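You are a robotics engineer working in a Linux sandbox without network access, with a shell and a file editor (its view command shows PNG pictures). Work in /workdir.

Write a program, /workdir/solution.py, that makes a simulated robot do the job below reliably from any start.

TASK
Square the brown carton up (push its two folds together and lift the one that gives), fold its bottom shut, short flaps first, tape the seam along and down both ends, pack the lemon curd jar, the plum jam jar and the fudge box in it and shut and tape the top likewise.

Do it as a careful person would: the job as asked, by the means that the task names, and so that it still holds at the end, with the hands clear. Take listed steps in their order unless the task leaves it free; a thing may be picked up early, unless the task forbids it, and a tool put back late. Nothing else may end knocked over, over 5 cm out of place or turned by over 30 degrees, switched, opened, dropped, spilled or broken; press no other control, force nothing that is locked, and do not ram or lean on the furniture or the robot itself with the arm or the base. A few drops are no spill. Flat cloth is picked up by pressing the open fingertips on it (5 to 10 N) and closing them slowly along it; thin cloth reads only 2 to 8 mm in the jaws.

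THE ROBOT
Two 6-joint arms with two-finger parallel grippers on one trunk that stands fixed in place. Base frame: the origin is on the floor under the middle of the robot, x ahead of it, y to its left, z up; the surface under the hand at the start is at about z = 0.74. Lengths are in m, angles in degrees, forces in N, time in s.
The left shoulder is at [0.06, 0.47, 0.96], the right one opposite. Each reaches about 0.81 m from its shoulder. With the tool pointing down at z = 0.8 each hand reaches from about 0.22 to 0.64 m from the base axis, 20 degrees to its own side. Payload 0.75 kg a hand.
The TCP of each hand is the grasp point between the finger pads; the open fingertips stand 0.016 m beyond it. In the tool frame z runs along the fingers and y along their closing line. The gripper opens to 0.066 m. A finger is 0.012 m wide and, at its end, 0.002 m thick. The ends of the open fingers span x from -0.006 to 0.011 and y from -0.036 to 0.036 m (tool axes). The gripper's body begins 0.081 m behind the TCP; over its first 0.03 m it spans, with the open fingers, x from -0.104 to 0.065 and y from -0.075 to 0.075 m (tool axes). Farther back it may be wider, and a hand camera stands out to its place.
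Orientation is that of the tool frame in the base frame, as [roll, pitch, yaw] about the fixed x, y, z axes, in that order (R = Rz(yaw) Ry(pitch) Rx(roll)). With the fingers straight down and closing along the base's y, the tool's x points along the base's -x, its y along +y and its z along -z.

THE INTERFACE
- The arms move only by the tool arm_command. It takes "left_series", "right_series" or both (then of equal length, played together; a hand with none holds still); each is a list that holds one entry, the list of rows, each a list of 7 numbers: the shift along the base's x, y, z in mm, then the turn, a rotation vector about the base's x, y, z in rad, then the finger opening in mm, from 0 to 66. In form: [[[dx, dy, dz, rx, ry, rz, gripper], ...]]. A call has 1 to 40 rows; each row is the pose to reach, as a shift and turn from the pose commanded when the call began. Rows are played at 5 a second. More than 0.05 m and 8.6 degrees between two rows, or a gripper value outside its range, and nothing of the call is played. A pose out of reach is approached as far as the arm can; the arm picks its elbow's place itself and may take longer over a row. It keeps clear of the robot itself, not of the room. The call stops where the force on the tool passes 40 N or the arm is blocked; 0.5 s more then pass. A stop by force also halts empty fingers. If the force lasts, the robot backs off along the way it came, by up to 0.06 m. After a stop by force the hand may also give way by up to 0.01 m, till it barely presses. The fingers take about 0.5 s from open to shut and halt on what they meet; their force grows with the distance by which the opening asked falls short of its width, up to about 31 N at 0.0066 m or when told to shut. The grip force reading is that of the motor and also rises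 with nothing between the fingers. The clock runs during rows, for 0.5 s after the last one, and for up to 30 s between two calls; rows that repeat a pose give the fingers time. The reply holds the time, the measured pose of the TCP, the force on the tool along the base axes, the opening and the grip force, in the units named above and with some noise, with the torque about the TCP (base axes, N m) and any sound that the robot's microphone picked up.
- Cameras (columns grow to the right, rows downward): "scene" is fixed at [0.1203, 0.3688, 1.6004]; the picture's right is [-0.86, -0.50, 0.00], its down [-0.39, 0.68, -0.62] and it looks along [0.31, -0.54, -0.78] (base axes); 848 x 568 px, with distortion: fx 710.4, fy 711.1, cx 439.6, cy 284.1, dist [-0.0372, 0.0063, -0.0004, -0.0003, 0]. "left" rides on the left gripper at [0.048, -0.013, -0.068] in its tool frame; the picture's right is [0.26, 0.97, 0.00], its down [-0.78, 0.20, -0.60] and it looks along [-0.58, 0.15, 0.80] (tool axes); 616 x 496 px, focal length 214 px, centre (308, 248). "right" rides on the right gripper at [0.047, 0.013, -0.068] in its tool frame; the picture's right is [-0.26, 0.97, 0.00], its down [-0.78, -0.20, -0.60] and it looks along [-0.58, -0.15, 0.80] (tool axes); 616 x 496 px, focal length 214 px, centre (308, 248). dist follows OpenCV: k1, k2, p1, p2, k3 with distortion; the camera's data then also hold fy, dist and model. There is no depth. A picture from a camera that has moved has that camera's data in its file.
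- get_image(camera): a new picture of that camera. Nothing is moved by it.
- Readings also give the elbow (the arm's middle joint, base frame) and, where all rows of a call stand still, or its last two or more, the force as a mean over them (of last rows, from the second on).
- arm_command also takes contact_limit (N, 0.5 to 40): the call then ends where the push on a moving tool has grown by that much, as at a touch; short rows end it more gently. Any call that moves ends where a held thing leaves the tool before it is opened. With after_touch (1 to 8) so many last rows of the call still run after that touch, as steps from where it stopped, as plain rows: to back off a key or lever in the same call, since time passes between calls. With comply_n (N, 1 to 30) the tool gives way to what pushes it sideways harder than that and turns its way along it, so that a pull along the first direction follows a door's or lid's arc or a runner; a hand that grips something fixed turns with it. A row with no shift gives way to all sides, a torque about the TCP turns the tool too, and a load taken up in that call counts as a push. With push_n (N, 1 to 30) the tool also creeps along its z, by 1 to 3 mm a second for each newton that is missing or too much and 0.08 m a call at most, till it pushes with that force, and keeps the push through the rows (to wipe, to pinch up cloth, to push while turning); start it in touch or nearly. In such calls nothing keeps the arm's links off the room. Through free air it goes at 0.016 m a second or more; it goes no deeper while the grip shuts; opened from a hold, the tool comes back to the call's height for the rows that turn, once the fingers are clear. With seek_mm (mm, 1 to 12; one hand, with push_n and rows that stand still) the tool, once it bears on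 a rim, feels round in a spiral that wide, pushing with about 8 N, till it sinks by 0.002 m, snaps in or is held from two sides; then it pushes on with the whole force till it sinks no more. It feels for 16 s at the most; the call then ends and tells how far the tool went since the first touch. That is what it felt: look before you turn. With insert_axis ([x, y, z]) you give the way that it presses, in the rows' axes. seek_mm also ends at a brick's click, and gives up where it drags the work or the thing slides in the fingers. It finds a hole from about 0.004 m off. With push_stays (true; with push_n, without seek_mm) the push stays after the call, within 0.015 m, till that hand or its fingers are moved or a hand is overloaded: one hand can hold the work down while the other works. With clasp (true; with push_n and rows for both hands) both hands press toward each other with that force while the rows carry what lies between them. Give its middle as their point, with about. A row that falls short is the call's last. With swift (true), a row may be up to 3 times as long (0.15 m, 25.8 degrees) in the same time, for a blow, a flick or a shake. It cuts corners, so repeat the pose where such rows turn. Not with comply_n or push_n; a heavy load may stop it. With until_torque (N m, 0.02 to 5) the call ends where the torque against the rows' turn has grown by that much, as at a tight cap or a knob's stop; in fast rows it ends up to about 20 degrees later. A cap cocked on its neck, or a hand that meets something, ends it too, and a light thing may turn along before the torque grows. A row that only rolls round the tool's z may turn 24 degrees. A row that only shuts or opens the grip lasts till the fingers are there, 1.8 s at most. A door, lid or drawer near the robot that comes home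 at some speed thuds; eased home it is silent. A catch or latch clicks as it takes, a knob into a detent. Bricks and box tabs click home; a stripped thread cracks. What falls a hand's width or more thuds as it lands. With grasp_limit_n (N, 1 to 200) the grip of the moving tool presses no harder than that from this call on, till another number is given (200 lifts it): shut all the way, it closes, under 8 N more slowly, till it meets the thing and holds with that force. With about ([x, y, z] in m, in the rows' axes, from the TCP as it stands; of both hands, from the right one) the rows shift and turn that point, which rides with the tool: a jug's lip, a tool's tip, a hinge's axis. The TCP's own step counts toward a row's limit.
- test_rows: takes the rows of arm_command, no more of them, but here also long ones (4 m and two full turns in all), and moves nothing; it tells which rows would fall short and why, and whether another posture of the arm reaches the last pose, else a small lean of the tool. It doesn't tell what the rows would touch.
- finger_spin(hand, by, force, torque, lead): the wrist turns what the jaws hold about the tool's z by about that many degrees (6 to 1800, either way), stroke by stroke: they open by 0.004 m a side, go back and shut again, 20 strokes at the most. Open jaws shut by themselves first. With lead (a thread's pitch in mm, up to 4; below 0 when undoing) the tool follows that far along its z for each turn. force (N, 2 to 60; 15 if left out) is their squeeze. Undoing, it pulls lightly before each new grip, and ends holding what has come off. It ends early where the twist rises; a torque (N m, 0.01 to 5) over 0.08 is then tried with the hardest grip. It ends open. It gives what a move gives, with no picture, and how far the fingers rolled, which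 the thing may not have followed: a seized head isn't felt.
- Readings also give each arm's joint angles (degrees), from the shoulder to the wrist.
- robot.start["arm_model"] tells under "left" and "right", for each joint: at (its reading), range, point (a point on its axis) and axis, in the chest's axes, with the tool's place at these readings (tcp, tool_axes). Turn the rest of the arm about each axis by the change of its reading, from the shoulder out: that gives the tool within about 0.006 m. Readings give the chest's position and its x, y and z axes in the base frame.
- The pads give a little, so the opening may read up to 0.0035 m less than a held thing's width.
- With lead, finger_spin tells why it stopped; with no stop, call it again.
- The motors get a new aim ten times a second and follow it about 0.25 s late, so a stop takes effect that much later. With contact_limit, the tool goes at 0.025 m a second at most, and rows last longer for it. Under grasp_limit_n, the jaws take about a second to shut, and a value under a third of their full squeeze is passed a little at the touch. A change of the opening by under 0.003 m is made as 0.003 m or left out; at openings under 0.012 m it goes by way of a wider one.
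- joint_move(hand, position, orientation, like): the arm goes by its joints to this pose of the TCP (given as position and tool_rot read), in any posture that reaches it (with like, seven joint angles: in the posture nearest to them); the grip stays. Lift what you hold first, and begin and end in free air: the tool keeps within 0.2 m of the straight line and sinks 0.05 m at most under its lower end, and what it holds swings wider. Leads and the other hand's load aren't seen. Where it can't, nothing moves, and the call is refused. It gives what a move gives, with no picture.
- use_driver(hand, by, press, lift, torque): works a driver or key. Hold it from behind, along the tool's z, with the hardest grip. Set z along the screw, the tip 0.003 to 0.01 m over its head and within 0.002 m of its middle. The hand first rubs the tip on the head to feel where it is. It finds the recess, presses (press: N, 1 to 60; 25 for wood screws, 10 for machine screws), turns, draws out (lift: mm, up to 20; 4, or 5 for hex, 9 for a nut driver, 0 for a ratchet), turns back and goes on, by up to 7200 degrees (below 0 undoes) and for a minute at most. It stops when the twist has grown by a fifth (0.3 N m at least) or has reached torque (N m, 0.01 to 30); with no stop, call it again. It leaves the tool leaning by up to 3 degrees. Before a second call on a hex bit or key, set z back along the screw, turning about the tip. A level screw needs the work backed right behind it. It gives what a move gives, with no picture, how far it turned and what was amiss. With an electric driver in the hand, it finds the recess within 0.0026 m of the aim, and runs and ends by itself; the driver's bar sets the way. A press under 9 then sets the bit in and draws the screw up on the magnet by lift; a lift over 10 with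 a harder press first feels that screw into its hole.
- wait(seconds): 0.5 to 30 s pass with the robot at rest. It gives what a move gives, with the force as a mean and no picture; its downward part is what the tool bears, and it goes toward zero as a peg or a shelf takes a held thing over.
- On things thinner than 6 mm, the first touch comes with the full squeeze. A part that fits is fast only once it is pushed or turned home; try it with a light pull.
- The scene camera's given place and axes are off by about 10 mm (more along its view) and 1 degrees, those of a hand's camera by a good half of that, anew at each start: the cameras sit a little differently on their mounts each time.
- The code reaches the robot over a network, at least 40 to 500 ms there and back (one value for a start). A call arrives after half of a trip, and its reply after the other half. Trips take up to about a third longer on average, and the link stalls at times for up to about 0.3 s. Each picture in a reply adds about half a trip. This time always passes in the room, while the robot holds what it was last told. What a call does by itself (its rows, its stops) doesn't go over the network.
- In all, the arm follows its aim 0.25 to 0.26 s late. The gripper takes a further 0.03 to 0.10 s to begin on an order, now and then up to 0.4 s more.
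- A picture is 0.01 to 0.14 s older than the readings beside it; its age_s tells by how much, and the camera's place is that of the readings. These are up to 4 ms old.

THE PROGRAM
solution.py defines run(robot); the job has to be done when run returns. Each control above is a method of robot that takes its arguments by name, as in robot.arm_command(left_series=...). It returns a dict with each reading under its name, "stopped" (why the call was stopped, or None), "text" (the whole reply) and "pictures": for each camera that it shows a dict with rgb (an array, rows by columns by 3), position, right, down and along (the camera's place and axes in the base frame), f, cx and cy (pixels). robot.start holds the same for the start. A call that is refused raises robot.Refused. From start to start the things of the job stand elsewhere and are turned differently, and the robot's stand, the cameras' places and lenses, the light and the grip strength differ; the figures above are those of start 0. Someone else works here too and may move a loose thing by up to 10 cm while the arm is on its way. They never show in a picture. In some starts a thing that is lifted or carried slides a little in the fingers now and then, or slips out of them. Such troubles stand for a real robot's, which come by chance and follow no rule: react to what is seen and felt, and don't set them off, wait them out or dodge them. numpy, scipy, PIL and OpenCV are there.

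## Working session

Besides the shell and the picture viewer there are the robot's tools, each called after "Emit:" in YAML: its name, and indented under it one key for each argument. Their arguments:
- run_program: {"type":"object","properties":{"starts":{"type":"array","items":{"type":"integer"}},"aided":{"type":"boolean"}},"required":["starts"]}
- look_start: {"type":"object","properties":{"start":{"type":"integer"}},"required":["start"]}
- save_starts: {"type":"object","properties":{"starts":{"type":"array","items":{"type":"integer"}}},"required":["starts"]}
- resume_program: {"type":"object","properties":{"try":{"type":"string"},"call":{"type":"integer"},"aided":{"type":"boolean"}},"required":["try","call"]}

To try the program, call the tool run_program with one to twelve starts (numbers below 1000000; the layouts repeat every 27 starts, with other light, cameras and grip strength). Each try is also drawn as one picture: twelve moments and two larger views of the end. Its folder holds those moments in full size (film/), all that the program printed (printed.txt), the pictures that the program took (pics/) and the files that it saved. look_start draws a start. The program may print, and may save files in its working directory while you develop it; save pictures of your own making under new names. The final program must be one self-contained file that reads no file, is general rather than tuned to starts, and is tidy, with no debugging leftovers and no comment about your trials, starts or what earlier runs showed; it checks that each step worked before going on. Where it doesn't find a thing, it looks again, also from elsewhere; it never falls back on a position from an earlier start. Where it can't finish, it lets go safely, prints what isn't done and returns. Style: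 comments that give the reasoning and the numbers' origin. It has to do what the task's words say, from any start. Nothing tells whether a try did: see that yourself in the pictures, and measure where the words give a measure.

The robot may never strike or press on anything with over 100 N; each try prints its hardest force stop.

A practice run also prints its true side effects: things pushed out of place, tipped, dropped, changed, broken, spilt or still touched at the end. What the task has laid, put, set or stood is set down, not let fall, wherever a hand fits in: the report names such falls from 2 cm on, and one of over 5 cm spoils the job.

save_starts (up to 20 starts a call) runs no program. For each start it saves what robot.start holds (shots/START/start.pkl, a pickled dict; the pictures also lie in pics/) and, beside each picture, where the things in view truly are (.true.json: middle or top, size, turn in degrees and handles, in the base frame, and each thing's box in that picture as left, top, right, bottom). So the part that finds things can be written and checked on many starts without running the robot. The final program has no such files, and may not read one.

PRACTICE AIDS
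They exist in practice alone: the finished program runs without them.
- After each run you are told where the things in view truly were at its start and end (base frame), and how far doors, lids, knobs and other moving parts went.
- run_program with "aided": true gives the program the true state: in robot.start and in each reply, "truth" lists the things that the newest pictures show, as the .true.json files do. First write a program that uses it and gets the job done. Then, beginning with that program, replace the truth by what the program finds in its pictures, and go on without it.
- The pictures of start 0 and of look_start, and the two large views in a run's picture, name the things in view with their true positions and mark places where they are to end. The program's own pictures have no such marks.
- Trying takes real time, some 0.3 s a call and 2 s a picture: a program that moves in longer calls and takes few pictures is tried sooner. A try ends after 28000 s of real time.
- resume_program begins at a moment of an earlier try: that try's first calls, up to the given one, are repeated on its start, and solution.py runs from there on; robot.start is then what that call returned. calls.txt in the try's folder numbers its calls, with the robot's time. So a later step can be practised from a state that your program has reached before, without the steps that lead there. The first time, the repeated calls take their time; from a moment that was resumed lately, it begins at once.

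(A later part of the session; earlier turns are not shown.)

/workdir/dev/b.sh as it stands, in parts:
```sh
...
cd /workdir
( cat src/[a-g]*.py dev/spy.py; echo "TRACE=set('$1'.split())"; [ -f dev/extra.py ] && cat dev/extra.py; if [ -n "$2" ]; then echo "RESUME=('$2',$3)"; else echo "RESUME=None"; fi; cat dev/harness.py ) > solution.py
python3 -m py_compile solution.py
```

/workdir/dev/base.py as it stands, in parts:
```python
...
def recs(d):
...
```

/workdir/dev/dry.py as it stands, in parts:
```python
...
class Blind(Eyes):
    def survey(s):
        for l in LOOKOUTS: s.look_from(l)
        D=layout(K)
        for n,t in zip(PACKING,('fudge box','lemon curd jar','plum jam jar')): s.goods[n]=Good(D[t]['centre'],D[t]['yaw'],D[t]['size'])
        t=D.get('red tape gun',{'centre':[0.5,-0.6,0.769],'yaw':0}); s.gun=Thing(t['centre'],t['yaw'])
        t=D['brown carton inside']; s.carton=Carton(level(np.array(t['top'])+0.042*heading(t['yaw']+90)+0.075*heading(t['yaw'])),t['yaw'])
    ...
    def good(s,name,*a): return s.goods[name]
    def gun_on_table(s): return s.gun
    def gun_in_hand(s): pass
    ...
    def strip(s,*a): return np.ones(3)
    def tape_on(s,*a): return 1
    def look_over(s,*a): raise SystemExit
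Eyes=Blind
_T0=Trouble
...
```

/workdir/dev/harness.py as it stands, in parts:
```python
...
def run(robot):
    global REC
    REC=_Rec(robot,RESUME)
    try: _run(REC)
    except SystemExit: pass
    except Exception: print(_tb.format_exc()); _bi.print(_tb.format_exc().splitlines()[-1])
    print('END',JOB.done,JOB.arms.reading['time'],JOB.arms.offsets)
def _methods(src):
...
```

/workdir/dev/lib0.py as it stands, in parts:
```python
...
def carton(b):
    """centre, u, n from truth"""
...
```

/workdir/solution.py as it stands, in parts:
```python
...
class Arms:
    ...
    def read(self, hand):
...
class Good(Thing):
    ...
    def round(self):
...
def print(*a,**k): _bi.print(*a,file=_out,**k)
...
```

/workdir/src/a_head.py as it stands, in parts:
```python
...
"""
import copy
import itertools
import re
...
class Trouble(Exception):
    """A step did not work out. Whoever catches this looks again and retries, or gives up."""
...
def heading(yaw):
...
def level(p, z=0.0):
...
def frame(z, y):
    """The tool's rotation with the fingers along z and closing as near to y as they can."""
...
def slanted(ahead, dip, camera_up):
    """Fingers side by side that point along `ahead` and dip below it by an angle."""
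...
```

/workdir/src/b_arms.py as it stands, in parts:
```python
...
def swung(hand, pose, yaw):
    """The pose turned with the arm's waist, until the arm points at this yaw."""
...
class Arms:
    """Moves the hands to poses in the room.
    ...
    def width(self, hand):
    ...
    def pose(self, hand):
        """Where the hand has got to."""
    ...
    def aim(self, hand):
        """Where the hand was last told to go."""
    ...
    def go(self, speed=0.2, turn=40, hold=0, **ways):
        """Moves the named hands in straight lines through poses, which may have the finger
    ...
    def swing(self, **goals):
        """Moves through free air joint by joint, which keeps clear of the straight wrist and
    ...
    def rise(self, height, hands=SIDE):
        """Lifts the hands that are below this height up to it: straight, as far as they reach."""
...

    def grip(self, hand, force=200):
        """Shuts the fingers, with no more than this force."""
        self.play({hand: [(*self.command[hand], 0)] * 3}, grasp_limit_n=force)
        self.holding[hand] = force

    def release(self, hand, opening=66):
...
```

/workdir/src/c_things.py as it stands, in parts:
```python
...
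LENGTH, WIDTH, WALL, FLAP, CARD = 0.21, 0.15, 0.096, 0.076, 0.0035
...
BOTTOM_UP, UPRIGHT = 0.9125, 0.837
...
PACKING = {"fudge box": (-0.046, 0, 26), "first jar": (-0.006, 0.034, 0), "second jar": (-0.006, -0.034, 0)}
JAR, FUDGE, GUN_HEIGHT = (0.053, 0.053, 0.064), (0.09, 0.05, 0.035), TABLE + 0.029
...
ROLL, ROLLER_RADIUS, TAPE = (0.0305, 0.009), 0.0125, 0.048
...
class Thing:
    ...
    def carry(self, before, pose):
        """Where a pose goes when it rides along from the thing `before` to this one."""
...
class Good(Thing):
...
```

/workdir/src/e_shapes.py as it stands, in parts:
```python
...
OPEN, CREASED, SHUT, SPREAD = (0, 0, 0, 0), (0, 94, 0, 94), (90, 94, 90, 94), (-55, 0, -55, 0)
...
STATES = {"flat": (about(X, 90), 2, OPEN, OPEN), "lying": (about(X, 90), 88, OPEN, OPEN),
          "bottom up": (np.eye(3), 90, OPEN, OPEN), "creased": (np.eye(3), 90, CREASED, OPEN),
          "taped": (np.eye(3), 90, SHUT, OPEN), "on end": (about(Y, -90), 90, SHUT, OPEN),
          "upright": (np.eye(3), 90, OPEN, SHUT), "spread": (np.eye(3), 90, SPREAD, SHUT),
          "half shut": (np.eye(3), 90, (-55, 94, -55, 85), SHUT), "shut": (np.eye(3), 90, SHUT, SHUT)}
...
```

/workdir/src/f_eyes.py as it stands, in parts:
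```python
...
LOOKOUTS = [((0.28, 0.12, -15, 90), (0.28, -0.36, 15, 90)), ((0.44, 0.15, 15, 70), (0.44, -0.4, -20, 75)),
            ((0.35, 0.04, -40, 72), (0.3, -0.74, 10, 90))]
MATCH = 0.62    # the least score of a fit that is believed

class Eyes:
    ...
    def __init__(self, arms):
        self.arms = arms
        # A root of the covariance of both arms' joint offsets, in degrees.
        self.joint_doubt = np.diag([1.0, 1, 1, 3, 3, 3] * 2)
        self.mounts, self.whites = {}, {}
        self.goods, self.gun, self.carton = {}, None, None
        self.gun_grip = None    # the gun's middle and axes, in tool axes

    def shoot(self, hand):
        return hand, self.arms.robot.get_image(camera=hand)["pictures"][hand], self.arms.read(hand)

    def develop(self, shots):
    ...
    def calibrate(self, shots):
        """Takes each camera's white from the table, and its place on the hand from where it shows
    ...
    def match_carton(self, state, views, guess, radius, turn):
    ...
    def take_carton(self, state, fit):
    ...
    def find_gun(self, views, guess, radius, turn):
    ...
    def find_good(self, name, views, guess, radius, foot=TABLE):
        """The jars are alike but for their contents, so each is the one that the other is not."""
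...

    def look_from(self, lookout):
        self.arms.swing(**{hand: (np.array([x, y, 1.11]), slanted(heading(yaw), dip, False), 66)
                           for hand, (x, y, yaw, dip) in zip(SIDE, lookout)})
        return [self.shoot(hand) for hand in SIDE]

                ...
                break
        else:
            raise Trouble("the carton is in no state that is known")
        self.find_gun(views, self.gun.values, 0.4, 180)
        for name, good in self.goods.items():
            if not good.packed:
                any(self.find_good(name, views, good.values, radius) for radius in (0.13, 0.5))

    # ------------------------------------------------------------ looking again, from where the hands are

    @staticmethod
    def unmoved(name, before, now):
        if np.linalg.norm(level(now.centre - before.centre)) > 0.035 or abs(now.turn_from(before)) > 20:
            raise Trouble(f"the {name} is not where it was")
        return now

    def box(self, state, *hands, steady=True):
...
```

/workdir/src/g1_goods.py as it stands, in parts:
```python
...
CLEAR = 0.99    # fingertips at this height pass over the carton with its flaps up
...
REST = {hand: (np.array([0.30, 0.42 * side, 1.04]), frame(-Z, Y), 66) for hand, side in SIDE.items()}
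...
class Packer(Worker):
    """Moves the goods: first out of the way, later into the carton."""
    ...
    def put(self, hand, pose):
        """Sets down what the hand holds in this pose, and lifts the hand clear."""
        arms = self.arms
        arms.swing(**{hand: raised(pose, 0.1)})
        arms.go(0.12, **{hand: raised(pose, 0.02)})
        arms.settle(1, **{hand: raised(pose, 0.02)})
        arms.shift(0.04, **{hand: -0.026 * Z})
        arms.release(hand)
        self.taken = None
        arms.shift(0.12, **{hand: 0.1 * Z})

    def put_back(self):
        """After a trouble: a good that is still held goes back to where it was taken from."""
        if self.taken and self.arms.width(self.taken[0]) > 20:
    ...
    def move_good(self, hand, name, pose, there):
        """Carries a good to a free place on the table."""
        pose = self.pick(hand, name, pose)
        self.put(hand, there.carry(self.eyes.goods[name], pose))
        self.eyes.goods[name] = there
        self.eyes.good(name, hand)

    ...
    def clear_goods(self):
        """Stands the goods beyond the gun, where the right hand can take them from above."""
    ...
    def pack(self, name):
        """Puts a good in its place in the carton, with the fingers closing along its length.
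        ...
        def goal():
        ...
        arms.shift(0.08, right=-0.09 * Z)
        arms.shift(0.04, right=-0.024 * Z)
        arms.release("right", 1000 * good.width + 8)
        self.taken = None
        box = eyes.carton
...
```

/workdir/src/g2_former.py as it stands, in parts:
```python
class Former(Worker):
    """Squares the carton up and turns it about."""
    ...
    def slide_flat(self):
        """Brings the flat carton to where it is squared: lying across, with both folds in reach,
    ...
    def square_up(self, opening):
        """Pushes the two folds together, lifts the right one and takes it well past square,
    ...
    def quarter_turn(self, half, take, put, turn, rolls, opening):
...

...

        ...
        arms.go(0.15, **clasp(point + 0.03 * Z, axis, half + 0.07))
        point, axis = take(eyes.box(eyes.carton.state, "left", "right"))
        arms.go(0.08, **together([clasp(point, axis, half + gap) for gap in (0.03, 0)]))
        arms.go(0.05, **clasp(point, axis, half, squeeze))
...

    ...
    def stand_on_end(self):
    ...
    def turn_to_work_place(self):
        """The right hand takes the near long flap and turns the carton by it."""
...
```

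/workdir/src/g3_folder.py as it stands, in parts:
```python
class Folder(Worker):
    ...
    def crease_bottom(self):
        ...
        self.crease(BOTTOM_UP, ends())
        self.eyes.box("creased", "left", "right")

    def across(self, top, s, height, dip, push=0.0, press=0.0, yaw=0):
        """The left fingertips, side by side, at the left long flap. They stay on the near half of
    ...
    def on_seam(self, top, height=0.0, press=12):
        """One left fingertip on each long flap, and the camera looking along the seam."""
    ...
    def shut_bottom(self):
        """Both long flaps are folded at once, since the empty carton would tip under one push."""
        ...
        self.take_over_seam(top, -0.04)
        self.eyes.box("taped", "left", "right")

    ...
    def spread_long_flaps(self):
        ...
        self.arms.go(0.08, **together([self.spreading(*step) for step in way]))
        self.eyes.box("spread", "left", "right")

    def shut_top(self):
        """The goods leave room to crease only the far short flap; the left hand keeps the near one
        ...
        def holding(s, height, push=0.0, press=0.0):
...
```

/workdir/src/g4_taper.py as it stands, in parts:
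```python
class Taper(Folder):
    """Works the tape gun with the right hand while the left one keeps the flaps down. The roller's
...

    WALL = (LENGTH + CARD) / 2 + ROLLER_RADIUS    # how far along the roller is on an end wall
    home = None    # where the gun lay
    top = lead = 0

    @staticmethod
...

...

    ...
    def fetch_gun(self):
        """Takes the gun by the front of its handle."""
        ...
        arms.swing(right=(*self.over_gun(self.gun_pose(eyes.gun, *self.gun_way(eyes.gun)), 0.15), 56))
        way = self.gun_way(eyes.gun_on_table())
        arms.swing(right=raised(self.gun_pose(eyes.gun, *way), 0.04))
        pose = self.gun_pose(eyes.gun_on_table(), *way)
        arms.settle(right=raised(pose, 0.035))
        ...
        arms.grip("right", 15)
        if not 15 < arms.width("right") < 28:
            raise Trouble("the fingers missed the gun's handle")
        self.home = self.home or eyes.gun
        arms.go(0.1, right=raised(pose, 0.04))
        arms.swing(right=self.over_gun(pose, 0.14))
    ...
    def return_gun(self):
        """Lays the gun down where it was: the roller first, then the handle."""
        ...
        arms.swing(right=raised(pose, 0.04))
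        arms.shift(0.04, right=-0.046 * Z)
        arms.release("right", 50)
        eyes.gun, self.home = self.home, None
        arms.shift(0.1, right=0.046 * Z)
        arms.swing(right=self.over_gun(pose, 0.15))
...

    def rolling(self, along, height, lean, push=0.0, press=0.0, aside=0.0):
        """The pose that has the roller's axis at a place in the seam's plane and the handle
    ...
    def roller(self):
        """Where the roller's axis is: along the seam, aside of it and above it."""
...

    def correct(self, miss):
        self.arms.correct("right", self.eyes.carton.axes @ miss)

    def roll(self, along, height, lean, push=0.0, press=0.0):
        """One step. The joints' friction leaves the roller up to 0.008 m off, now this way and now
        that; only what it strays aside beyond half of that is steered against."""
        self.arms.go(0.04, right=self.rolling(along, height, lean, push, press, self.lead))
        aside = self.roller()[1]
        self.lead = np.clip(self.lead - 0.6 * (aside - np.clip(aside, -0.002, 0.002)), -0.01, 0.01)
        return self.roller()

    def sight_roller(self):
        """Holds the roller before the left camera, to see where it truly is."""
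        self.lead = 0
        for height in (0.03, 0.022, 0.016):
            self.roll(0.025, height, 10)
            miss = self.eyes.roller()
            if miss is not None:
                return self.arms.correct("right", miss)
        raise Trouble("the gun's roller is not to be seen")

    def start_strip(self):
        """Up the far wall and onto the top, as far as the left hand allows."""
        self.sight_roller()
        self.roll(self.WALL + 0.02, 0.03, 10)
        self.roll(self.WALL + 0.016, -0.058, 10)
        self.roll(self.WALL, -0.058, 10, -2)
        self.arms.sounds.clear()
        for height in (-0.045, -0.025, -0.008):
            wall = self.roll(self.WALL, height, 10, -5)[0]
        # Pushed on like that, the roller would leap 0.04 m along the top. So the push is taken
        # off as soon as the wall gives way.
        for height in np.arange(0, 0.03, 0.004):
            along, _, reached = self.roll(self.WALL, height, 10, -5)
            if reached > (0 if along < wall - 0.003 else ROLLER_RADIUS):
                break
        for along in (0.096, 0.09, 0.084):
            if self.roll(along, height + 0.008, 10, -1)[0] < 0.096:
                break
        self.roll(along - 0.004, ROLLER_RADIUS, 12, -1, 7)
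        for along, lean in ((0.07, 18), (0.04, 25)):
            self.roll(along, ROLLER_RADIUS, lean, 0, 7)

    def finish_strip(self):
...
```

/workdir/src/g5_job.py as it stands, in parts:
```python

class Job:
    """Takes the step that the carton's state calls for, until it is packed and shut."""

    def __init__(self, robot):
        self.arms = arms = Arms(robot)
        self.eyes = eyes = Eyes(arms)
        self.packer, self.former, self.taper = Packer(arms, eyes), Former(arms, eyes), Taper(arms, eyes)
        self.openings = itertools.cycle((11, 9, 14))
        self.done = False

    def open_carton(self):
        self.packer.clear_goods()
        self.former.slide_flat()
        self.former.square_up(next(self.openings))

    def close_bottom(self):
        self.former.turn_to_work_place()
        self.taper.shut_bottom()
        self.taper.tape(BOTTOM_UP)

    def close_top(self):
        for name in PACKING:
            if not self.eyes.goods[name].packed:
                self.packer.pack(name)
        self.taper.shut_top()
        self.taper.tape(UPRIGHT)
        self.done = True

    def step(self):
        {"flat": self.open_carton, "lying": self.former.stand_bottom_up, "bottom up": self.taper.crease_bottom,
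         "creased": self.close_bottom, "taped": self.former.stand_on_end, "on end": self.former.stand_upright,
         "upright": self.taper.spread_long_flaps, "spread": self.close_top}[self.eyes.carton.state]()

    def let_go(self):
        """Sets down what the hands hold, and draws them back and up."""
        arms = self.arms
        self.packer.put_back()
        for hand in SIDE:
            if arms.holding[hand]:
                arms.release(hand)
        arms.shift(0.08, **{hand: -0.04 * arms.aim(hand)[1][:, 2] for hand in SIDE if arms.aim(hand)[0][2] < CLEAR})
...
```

```bash
cd /workdir && sed -n 1071p runs/074_start25/solution.py; cat > /tmp/s.py <<'EOF'
exec(open('/workdir/dev/base.py').read())
for run in sorted(glob.glob('/workdir/runs/07*')+glob.glob('/workdir/runs/069*')):
  d=run.split('/')[-1]
  if int(d[:3])>74: continue
  L=recs(d)
  for i,(n,k,r) in enumerate(L):
    if r.get('stopped') and 'force' in r['stopped']:
        print(d,i,r['stopped'][:40])
        for j in range(i-3,i+1):
            r=L[j][2]; h='right' if 'right hand' in L[i][2]['stopped'] else 'left'
            if h+'_position' in r: print('  ',j,r[h+'_position'],r[h+'_wrist_force'],r[h+'_moment'],r[h+'_joint angles'],r[h+'_gripper_width'],np.round(L[j][1].get(h+'_series',[[[0]]])[0][-1],1),len(L[j][1].get(h+'_series',[[[0]]])[0]))
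EOF
python3 /tmp/s.py
```

```text
        arms.release(hand)
069_start4 106 stopped in row 4 (right hand): the force
   105 [0.4188, -0.309, 0.7827] [-3.6, 0.2, 9.3] [-0.7, -0.11, -0.09] [5.6, 30.4, 0.0, 116.1, 56.6, 48.7, -42.8] 0.0 [  0.1   0.1 -80.    0.   -0.   -0.    0. ] 4
   106 [0.4228, -0.3053, 0.7804] [-1.4, 0.7, 1.0] [-0.29, -0.12, -0.1] [6.0, 30.9, 0.0, 116.1, 58.6, 47.4, -44.2] 0.0101 [ -3.6  -1.9 -26.6  -0.    0.    0.    0. ] 4
070_start7 75 stopped in row 1 (right hand): the force
   72 [0.3267, 0.1042, 0.7917] [-7.4, -11.1, 1.9] [-0.03, 0.0, 0.02] [58.3, 57.2, 0.0, 53.7, 28.2, 52.4, -60.3] 0.066 [ 2.   2.6 -8.3  0.   0.   0.  66. ] 1
   73 [0.3286, 0.1074, 0.7974] [-7.5, -12.1, 1.6] [0.17, -0.06, -0.1] [58.3, 57.5, 0.0, 52.1, 27.9, 53.4, -59.7] 0.066 [ 2.3  2.8  5.3  0.   0.   0.  66. ] 1
   74 [0.3285, 0.1066, 0.7702] [-9.9, -18.6, 14.3] [-0.47, 0.43, 0.34] [58.2, 60.3, 0.0, 51.9, 29.2, 51.4, -61.6] 0.066 [  0.   0. -35.   0.   0.   0.  66.] 3
   75 [0.329, 0.107, 0.7702] [-4.9, -7.9, 0.7] [0.11, -0.12, -0.11] [58.0, 60.6, 0.0, 51.3, 29.6, 52.0, -61.9] 0.066 [ 0.5  0.4 -8.2  0.   0.   0.  66. ] 1
074_start25 20 stopped in row 1 (right hand): the force
   17 [0.3633, -0.8996, 0.7784] [1.1, -1.1, 2.4] [0.17, 0.15, 0.06] [-56.4, 36.8, 0.0, 95.7, 10.3, 25.1, -26.0] 0.0473 [  2.8   2.6 -79.8   0.   -0.    0.    0. ] 4
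   18 [0.363, -0.8987, 0.7752] [-2.7, 3.7, 1.5] [-0.08, -0.03, 0.03] [-56.4, 37.1, 0.0, 95.8, 10.5, 24.9, -26.2] 0.0473 [ 0.9 -2.  -0.4 -0.   0.  -0.   0. ] 1
   19 [0.3647, -0.9009, 0.7619] [-7.5, 10.0, 18.8] [0.03, 0.68, -0.2] [-56.5, 39.0, 0.0, 95.7, 12.6, 22.3, -28.5] 0.0473 [  0.9   0.8 -25.9   0.   -0.    0.    0. ] 4
   20 [0.3701, -0.8966, 0.7629] [-4.0, 6.2, 6.2] [-0.31, 0.14, -0.31] [-55.9, 38.9, 0.0, 95.6, 13.4, 22.8, -28.2] 0.0658 [ 0.  0.  0.  0.  0.  0. 66.] 3
```

```bash
cd /workdir && cat > /tmp/s.py <<'EOF'
exec(open('/workdir/dev/base.py').read())
for d in sys.argv[1:]:
  L=recs(d); last=None; print(d)
  for i,(n,k,r) in enumerate(L):
    t=[t for t in r.get('truth',[]) if 'gun' in t['name']]
    if t and t[0]['centre'][2]<0.83:
        t=t[0]; s=f"{t['centre']} y{t['yaw']} t{t['tilt']}"
        if s!=last: print('  ',i,s,r.get('right_position'),r.get('right_gripper_width'),r.get('right_wrist_force'))
        last=s
EOF
python3 /tmp/s.py 074_start0 074_start11
```

```text
074_start0
   4 [0.502, -0.51, 0.769] y-12.0 t0 [0.4368, -0.4, 1.1102] 0.0661 [-6.9, -1.6, -3.4]
   190 [0.502, -0.513, 0.769] y-18.0 t0 [0.455, -0.509, 0.7657] 0.0227 [-2.6, 0.4, -0.1]
   191 [0.5, -0.517, 0.798] y-22.0 t12 [0.4507, -0.5099, 0.8034] 0.022 [7.6, 1.1, -8.9]
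   239 [0.517, -0.525, 0.797] y-23.0 t11 [0.457, -0.512, 0.813] 0.0217 [1.1, -0.2, 1.1]
   240 [0.52, -0.523, 0.77] y-23.0 t2 [0.4594, -0.5095, 0.7741] 0.0217 [-7.7, -0.5, 21.9]
   241 [0.52, -0.523, 0.769] y-23.0 t0 [0.4543, -0.5087, 0.7654] 0.0497 [-2.6, -0.4, 2.3]
   369 [0.519, -0.523, 0.769] y-23.0 t0 [0.4713, -0.5151, 0.7665] 0.0227 [-4.1, -0.1, 1.7]
   370 [0.519, -0.525, 0.799] y-27.0 t12 [0.4694, -0.5135, 0.8054] 0.022 [6.1, 0.1, -9.5]
   422 [0.529, -0.53, 0.807] y-28.0 t12 [0.472, -0.5133, 0.8126] 0.0217 [0.3, 0.0, -0.7]
   423 [0.525, -0.527, 0.77] y-27.0 t1 [0.4694, -0.5114, 0.7659] 0.0217 [-5.3, 0.4, 3.9]
   424 [0.525, -0.526, 0.769] y-27.0 t0 [0.4702, -0.5108, 0.7655] 0.0497 [-3.4, -0.5, 4.5]
074_start11
   4 [0.549, -0.487, 0.769] y-13.0 t0 [0.4354, -0.4001, 1.111] 0.066 [-6.2, -2.0, -4.0]
   167 [0.545, -0.492, 0.792] y-18.0 t10 [0.4923, -0.4951, 0.797] 0.022 [5.9, -0.3, -9.3]
   215 [0.554, -0.495, 0.804] y-18.0 t15 [0.499, -0.4975, 0.8132] 0.0216 [0.5, -0.4, 1.4]
   216 [0.552, -0.493, 0.77] y-19.0 t1 [0.4991, -0.4972, 0.7677] 0.022 [-0.2, 0.8, 3.0]
   217 [0.552, -0.494, 0.769] y-19.0 t0 [0.499, -0.4974, 0.7668] 0.0497 [0.8, -0.7, 2.4]
   343 [0.551, -0.495, 0.769] y-18.0 t0 [0.5008, -0.5002, 0.7642] 0.022 [-1.0, -0.3, 3.0]
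   344 [0.547, -0.492, 0.794] y-18.0 t10 [0.4948, -0.4968, 0.7967] 0.022 [0.0, -0.9, -8.8]
   395 [0.563, -0.492, 0.807] y-17.0 t16 [0.5056, -0.4952, 0.815] 0.0218 [0.5, 0.9, 2.3]
   396 [0.561, -0.491, 0.772] y-17.0 t2 [0.5041, -0.4959, 0.7674] 0.0218 [1.1, 0.5, 0.8]
   397 [0.559, -0.493, 0.769] y-17.0 t0 [0.504, -0.4962, 0.767] 0.0497 [-1.6, -0.3, 2.2]
```

```bash
cd /workdir && cp -r src /tmp/src_079 && python3 - <<'EOF'
def sub(p,*pairs):
    s=open(p).read()
    for a,b in pairs:
        assert s.count(a)==1,(p,a,s.count(a)); s=s.replace(a,b)
    open(p,'w').write(s)
sub('src/b_arms.py',('''    def grip(self, hand, force=200):''','''    def set_down(self, hand, height):
        """Lowers what a hand holds by about this height, until the hand no longer follows. Then it
        takes the press off, or the fingers would strike the table as they open."""
        self.shift(0.05, **{hand: (0.004 - height) * Z})
        for _ in range(4):
            before = self.pose(hand)[0][2]
            self.shift(0.04, **{hand: -0.006 * Z})
            if before - self.pose(hand)[0][2] < 0.003:
                break
        self.go(0.05, **{hand: (level(self.aim(hand)[0], self.pose(hand)[0][2]), self.aim(hand)[1])})

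    def grip(self, hand, force=200):'''))
sub('src/g1_goods.py',('''        arms.shift(0.04, **{hand: -0.026 * Z})
''','''        arms.set_down(hand, 0.02)
'''),('''        arms.shift(0.04, right=-0.024 * Z)
''','''        arms.set_down("right", 0.02)
'''),
('''        self.put(hand, there.carry(self.eyes.goods[name], pose))
        self.eyes.goods[name] = there
''','''        pose, self.eyes.goods[name] = there.carry(self.eyes.goods[name], pose), there
        self.put(hand, pose)
'''),
('''        arms.set_down(hand, 0.02)
        arms.release(hand)
        self.taken = None
''','''        self.taken = None
        arms.set_down(hand, 0.02)
        arms.release(hand)
'''),
('''        arms.set_down("right", 0.02)
        arms.release("right", 1000 * good.width + 8)
        self.taken = None
        box = eyes.carton
        eyes.goods[name] = Good(level(goal()[0], good.centre[2] + 2 * CARD), box.yaw + 90, good.size)
''','''        self.taken = None
        eyes.goods[name] = Good(level(goal()[0], good.centre[2] + 2 * CARD), eyes.carton.yaw + 90, good.size)
        arms.set_down("right", 0.02)
        arms.release("right", 1000 * good.width + 8)
'''))
sub('src/e_shapes.py',('''          "taped": (np.eye(3), 90, SHUT, OPEN), "on end"''','''          "bottom ajar": (np.eye(3), 90, (50, 94, 50, 94), OPEN),
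          "bottom shut": (np.eye(3), 90, SHUT, OPEN), "on end"'''))
sub('src/g3_folder.py',('''        self.eyes.box("creased", "left", "right")
        for way''','''        self.eyes.box(self.eyes.carton.state, "left", "right")
        for way'''),('self.eyes.box("taped",','self.eyes.box("bottom shut",'),
('''        eyes.box("spread", "left", "right")
        arms.swing(left=holding(-0.035''','''        eyes.box(eyes.carton.state, "left", "right")
        arms.swing(left=holding(-0.035'''))
sub('src/f_eyes.py',
('''        self.gun_grip = None    # the gun's middle and axes, in tool axes
''','''        self.gun_grip = None    # the gun's middle and axes, in tool axes
        self.shots = [(hand, arms.robot.start["pictures"][hand], arms.read(hand)) for hand in SIDE]
        self.shifts = itertools.cycle(LOOKOUT_SHIFTS)
'''),
('''MATCH = 0.62''','''# Each new look over the table is from somewhat elsewhere.
LOOKOUT_SHIFTS = np.array([[0, 0, 0], [0.03, -0.05, 0], [0, 0.05, 0.02]])
EVERYWHERE = (0.45, -0.35, 0), 0.65    # the middle and the radius of what the arms reach
MATCH = 0.62'''))
s=open('src/f_eyes.py').read()
a=s.index('    def look_from'); b=s.index('    # ------------------------------------------------------------ looking again')
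s=s[:a]+'''    def look_from(self, lookouts, shift, hands=SIDE):
        shots = []
        for lookout in lookouts:
            self.arms.swing(**{hand: (shift + (x, y, 1.11), slanted(heading(yaw), dip, False), 66)
                               for hand, (x, y, yaw, dip) in zip(SIDE, lookout) if hand in hands})
            shots += [self.shoot(hand) for hand in hands]
        return shots

    @property
    def surveyed(self):
        return self.carton and self.gun and len(self.goods) == len(PACKING)

    def survey(self):
        """Finds all the things at the start. Two lookouts mostly show them; else a third is added."""
        shift = next(self.shifts)
        for lookouts in (LOOKOUTS[:2], LOOKOUTS[2:]):
            self.shots += self.look_from(lookouts, shift)
            self.calibrate(self.shots)
            views = self.develop(self.shots)
            fit = None if self.carton else self.match_carton("flat", views, (0.45, -0.2, -90), 0.3, 90)
            if fit:
                self.take_carton("flat", fit)
            if not self.gun:
                self.find_gun(views, (0.45, -0.45, 0), 0.3, 180)
            for name in PACKING:
                if name not in self.goods:
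                    self.find_good(name, views, (0.5, 0, 0), 0.4)
            if self.surveyed:
                return
        raise Trouble("the carton, the gun and the three goods are not all to be seen")

    def look_over(self, states):
        """Finds the things anew. The carton is in one of these states, or else in any."""
        views = self.develop(self.look_from(LOOKOUTS, next(self.shifts)))
        for names in (states, [state for state in STATES if state not in states]):
            fits = {state: self.match_carton(state, views, self.carton.values, 0.2, 90) for state in names}
            state = max(fits, key=lambda state: fits[state].score if fits[state] else 0)
            if fits[state]:
                self.take_carton(state, fits[state])
                break
        else:
            raise Trouble("the carton is in no state that is known")
        self.find_gun(views, self.gun.values, 0.4, 180)
        # First each good near its place, so that a jar that has strayed is not taken for the other.
        loose = [name for name, good in self.goods.items() if not good.packed]
        for name in [name for name in loose if not self.find_good(name, views, self.goods[name].values, 0.13)]:
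            self.find_good(name, views, *EVERYWHERE)

    def look_for_gun(self):
        views = self.develop(self.look_from(LOOKOUTS[::2], next(self.shifts), ["right"]))
        self.find_gun(views, self.gun.values, 0.25, 180)

'''+s[b:]
open('src/f_eyes.py','w').write(s)

p='src/g4_taper.py'; s=open(p).read()
a=s.index('    def rolling(')
head=s[:a]
head=head.replace('''    home = None    # where the gun lay
    top = lead = 0
''','''    home = None    # where the gun lay
    top = lead = lean = 0
''').replace('''        self.home = self.home or eyes.gun
''','''        # Laid down, the gun comes to rest up to 0.02 m off; that is not let add up.
        if not self.home or np.linalg.norm(eyes.gun.centre - self.home.centre) > 0.035:
            self.home = eyes.gun
''').replace('''        arms.shift(0.04, right=-0.046 * Z)
        arms.release("right", 50)
        eyes.gun, self.home = self.home, None
''','''        arms.set_down("right", 0.04)
        arms.release("right", 50)
        eyes.gun = self.home
''').replace('''        eyes.gun_on_table()

''','''        eyes.gun_on_table()

''')
b=s.index('    def correct('); c=s.index('    def roll(')
s=head+s[a:b]+'''    def roll(self, along, height, lean, push=0.0, press=0.0):
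        """One step. The joints' friction leaves the roller up to 0.008 m off, now this way and now
        that; only what it strays aside beyond half of that is steered against."""
        self.lean = lean
        self.arms.go(0.04, right=self.rolling(along, height, lean, push, press, self.lead))
        aside = self.roller()[1]
        self.lead = np.clip(self.lead - 0.6 * (aside - np.clip(aside, -0.002, 0.002)), -0.01, 0.01)
        return self.roller()

    def hold_seam(self):
        """Brings the left fingertips onto the seam, from wherever they are."""
        arms = self.arms
        if np.linalg.norm(arms.pose("left")[0] - self.on_seam(self.top, 0, 0)[0]) > 0.03:
            arms.rise(self.top + 0.07, ["left"])
            arms.swing(left=self.on_seam(self.top, 0.06, 0))
        arms.go(0.08, left=self.on_seam(self.top))

    def bring_gun(self):
        """Brings the roller before the left camera, to see where it truly is."""
        arms, eyes = self.arms, self.eyes
        eyes.box(eyes.carton.state, "left")
        # The gun is turned to its work out on the right, where it meets nothing.
        beside = self.rolling(0.06, 0.05, 10, aside=-0.12)
        arms.swing(right=swung("right", beside, -10))
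        arms.swing(right=beside)
        eyes.gun_in_hand()
        self.lead, self.lean = 0, 10
        arms.go(0.1, right=self.rolling(0.04, 0.05, 10))
        for height in (0.03, 0.022, 0.016):
            self.roll(0.025, height, 10)
            miss = eyes.roller()
            if miss is not None:
                return arms.correct("right", miss)
        raise Trouble("the gun's roller is not to be seen")

    def start_strip(self):
        """Up the far wall and onto the top, as far as the left hand allows. Tape is laid from
        about 3 N on; the forces here have room for what the joints' friction takes of them."""
        self.roll(self.WALL + 0.02, 0.03, 10)
        self.roll(self.WALL + 0.016, -0.058, 10)
        self.roll(self.WALL, -0.058, 10, -2)
        self.arms.sounds.clear()
        for height in (-0.05, -0.03, -0.012):
            wall = self.roll(self.WALL, height, 10, -5)[0]
        if "rip" not in self.arms.sounds:
            raise Trouble("the tape does not take on the far wall")
        # Pushed on like that, the roller would leap 0.04 m along the top. So the push is taken
        # off as soon as the wall gives way, and the roller is lifted round the edge.
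        for height in np.arange(-0.004, 0.03, 0.004):
            along, _, reached = self.roll(self.WALL, height, 10, -5)
            if reached > (0 if along < wall - 0.003 else ROLLER_RADIUS):
                break
        for height in height + np.arange(0.008, 0.035, 0.005):
            if self.roll(self.WALL - 0.006, height, 10, -1.5)[2] > ROLLER_RADIUS + 0.003:
                break
        for along in np.arange(0.092, 0.06, -0.006):
            if self.roll(along, height, 10)[0] < 0.094:
                break
        for along, lean in ((along - 0.004, 12), (0.065, 18), (0.04, 25)):
            if self.roll(along, ROLLER_RADIUS, lean, 0, 7)[2] < 0.003:
                raise Trouble("the roller has not come onto the carton's top")

    def finish_strip(self):
        """On along the seam and down the near wall, where the tape is cut."""
        arms, top = self.arms, self.top
        # The tape now holds the flaps, so the left hand can get off the seam.
        arms.go(0.08, left=[self.on_seam(top, 0.02, 0), self.across(top, 0.02, 0.02, 28),
                            self.across(top, 0.02, 0, 28, press=14)])
        # Leaning by 54 degrees, the gun's side plate clears the edge till the roller is 0.06 m down.
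        for along, lean in ((0.01, 32), (-0.02, 38), (-0.05, 44), (-0.075, 49), (-0.09, 52)):
            rolled = self.roll(along, ROLLER_RADIUS, lean, 0, 7)[2]
        if all(self.roll(along, ROLLER_RADIUS, 54, 0, 5.5)[2] > rolled - 0.004
               for along in np.arange(-0.105, -0.15, -0.006)):
            raise Trouble("the roller does not come to the carton's near edge")
        # It drops off the edge, and has to be well below that before it is pushed onto the wall.
        for height in np.arange(-0.02, -0.05, -0.007):
            reached = self.roll(-self.WALL - 0.006, height, 54)[2]
            if reached < -0.008:
                break
        for height in np.linspace(height - 0.004, height - reached - 0.05, 4):
            if self.roll(-self.WALL, height, 54, 5)[0] > 0.04 - self.WALL:
                raise Trouble("the roller has missed the near wall")
        # Tipping the gun toward the wall brings the blade onto the tape.
        arms.sounds.clear()
        for lean in (42, 36, 30, 24):
            self.roll(-self.WALL, height + 0.012, lean, 3)
            if "snap" in arms.sounds:
                break

    def lift_gun(self):
        """Takes the roller off the carton, from wherever it is, and out to the right."""
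        arms = self.arms
        along, aside, height = self.roller()
        if aside > -0.08:
            if height < 0.005 and abs(along) > 0.08:
                along = np.sign(along) * (self.WALL + 0.04)
                arms.go(0.08, right=self.rolling(along, height, self.lean))
            arms.go(0.08, right=self.rolling(along, 0.08, self.lean))
            arms.go(0.12, right=self.rolling(np.clip(along, -0.05, 0.06), 0.12, min(self.lean, 30), aside=-0.2))

    @property
    def has_gun(self):
        return self.arms.holding["right"] and 15 < self.arms.width("right") < 28

    def put_gun_away(self):
        """Also after a trouble: the gun may be anywhere on its way, or out of the fingers."""
        arms = self.arms
        if self.has_gun and arms.pose("right")[0][2] > 0.83:
            self.lift_gun()
            self.return_gun()
        elif self.has_gun:
            arms.set_down("right", arms.pose("right")[0][2] - GUN_HEIGHT)
        arms.error["right"] = 0 * Z, np.eye(3)
        arms.release("right", 56)
        arms.rise(0.9, ["right"])

    def lay_strip(self):
        """One strip: up the far wall, along the seam and down the near wall. The left hand stays
        on the flaps through any trouble, since they would spring open."""
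        for tries_left in range(4, -1, -1):
            try:
                self.hold_seam()
                if not self.has_gun:
                    self.fetch_gun()
                self.bring_gun()
                self.start_strip()
                self.finish_strip()
                break
            except Trouble as trouble:
                if not tries_left:
                    raise
                print("Once more, since", trouble)
                self.put_gun_away()
                self.eyes.look_for_gun()
        self.lift_gun()
        self.arms.go(left=[self.across(self.top, 0.02, 0.04, 28), self.across(self.top, -0.05, 0.13, 30)])
        self.return_gun()

    def strip_whole(self):
        """Looks at the carton from both ends: is there tape all along the seam and down them?"""
        arms, eyes, box = self.arms, self.eyes, self.eyes.carton
        over = level(box.centre, self.top + 0.08)
        arms.swing(left=(over - 0.18 * box.u, slanted(box.u, 75, False), 66),
                   right=(over + 0.2 * box.u - 0.1 * box.n, frame(box.n - 1.2 * box.u - Z, -box.n - 0.8 * box.u), 66))
        eyes.box(box.state, "left", "right", steady=False)
        return eyes.strip(self.top).min() > 0.3

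    def tape(self, top):
        """Lays a strip, and up to two more over it while it is not seen to be whole."""
        self.top = top + 0.002
        for _ in range(3):
            self.lay_strip()
            if self.strip_whole():
                return True
            self.arms.rise(1.04)
            self.eyes.look_for_gun()
        return False
'''
s=s.replace('''        if not 15 < arms.width("right") < 28:
            raise Trouble("the fingers missed''','''        if not self.has_gun:
            raise Trouble("the fingers missed''')
open(p,'w').write(s)

open('src/g5_job.py','w').write('''

class Job:
    """Takes the step that the carton's state calls for, until it is packed and taped. After a
    trouble it lets go, looks over the table, and goes on from the state that it then sees."""

    def __init__(self, robot):
        self.arms = arms = Arms(robot)
        self.eyes = eyes = Eyes(arms)
        self.packer, self.former, self.taper = Packer(arms, eyes), Former(arms, eyes), Taper(arms, eyes)
        self.openings = itertools.cycle((11, 9, 14))    # a blank that stays flat is pushed higher or lower
        self.taped = {}    # for each seam that has been taped, whether its strip was seen to be whole

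    def open_carton(self):
        self.packer.clear_goods()
        self.former.slide_flat()
        self.former.square_up(next(self.openings))

    def close_bottom(self):
        self.former.turn_to_work_place()
        self.taper.shut_bottom()

    def tape_bottom(self):
        if "bottom" not in self.taped:
            self.taped["bottom"] = self.taper.tape(BOTTOM_UP)
        self.former.stand_on_end()

    def pack_and_close(self):
        for name in PACKING:
            if not self.eyes.goods[name].packed:
                self.packer.pack(name)
        self.taper.shut_top()

    def tape_top(self):
        self.taped["top"] = self.taper.tape(UPRIGHT)

    def steps(self):
        """For each state of the carton, in their order: the next step and what it is for."""
        former, taper = self.former, self.taper
        return {"flat": (self.open_carton, "square the carton up"),
                "lying": (former.stand_bottom_up, "shut its bottom"),
                "bottom up": (taper.crease_bottom, "shut its bottom"),
                "creased": (self.close_bottom, "shut its bottom"),
                "bottom ajar": (taper.shut_bottom, "shut its bottom"),
                "bottom shut": (self.tape_bottom, "tape its bottom and turn it over"),
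                "on end": (former.stand_upright, "pack it"),
                "upright": (taper.spread_long_flaps, "pack it"),
                "spread": (self.pack_and_close, "pack it"),
                "half shut": (taper.shut_top, "shut its top"),
                "shut": (self.tape_top, "tape its top")}

    def let_go(self):
        """Sets down what the hands hold, and draws them back and up."""
        arms = self.arms
        self.packer.put_back()
        if self.taper.has_gun:
            self.taper.put_gun_away()
        for hand in SIDE:
            if arms.holding[hand]:
                arms.release(hand)
        arms.shift(0.08, **{hand: -0.04 * arms.aim(hand)[1][:, 2] for hand in SIDE if arms.aim(hand)[0][2] < CLEAR})
        arms.rise(CLEAR + 0.04)

    def work(self):
        eyes, state = self.eyes, "flat"
        for troubles in range(10):
            try:
                if troubles:
                    self.let_go()
                if eyes.surveyed:
                    eyes.look_over(sorted({state, eyes.carton.state}))
                else:
                    eyes.survey()
                while "top" not in self.taped:
                    state = eyes.carton.state
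                    self.steps()[state][0]()
                break
            except Trouble as trouble:
                print("Trouble:", trouble)
        with contextlib.suppress(Trouble):
            self.let_go()
            self.arms.swing(**REST)
        self.report(state)

    def report(self, state):
        if "top" not in self.taped:
            rest = itertools.dropwhile(lambda step: step[0] != state, self.steps().items())
            print("Not done:", ", ".join(dict.fromkeys(aim for _, (_, aim) in rest)))
        for seam, whole in self.taped.items():
            print(f"The {seam} is taped" + ("." if whole else ", but its strip is not seen to be whole."))


def run(robot):
    Job(robot).work()
''')
sub('src/a_head.py',('import copy\n','import contextlib\nimport copy\n'))
sub('dev/harness.py',('JOB.done,','JOB.taped,'))
sub('dev/dry.py',('for l in LOOKOUTS: s.look_from(l)','s.look_from(LOOKOUTS,0*Z)'),("    def look_over(s,*a): raise SystemExit","    def look_over(s,*a): raise SystemExit\n    def look_for_gun(s): s.look_from(LOOKOUTS[::2],next(s.shifts),['right'])"))
EOF
cat dev/dry_patch.py; python3 dev/dry.py 4
```

```text
import re as _re
_src=open('/workdir/src/g2_former.py').read().replace('< span - 0.006','< span + 1').replace('abs(span() - half) > 0.01','False').replace('half = span()','pass').replace('> left[2] + 0.00','> left[2] + 9.00')
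exec(compile(_src,'former','exec'))
_mg=Packer.move_good
def _mg2(s,hand,name,pose,there):
    g=s.eyes.goods[name]; off=np.linalg.norm(level(pose[0]-g.centre))
    if off>0.005 or 'v' in os.environ.get('DRY',''): print(f'<{K} {hand} {name} off {off:.3f} tilt {np.degrees(np.arccos(-pose[1][2,2])):.0f} to {there.centre[:2]}>')
    _mg(s,hand,name,pose,there)
import os
Packer.move_good=_mg2
_dr=Former.drag
def _dr2(s,spots,goal):
    print(''.join(h[0] for h in spots),end=' '); _dr(s,spots,goal)
Former.drag=_dr2
r lr Once more, since the roller does not come to the carton's near edge
Once more, since the roller does not come to the carton's near edge
Once more, since the roller does not come to the carton's near edge
Once more, since the roller does not come to the carton's near edge
Trouble: the roller does not come to the carton's near edge
4 FAILED 
4 821; 
```

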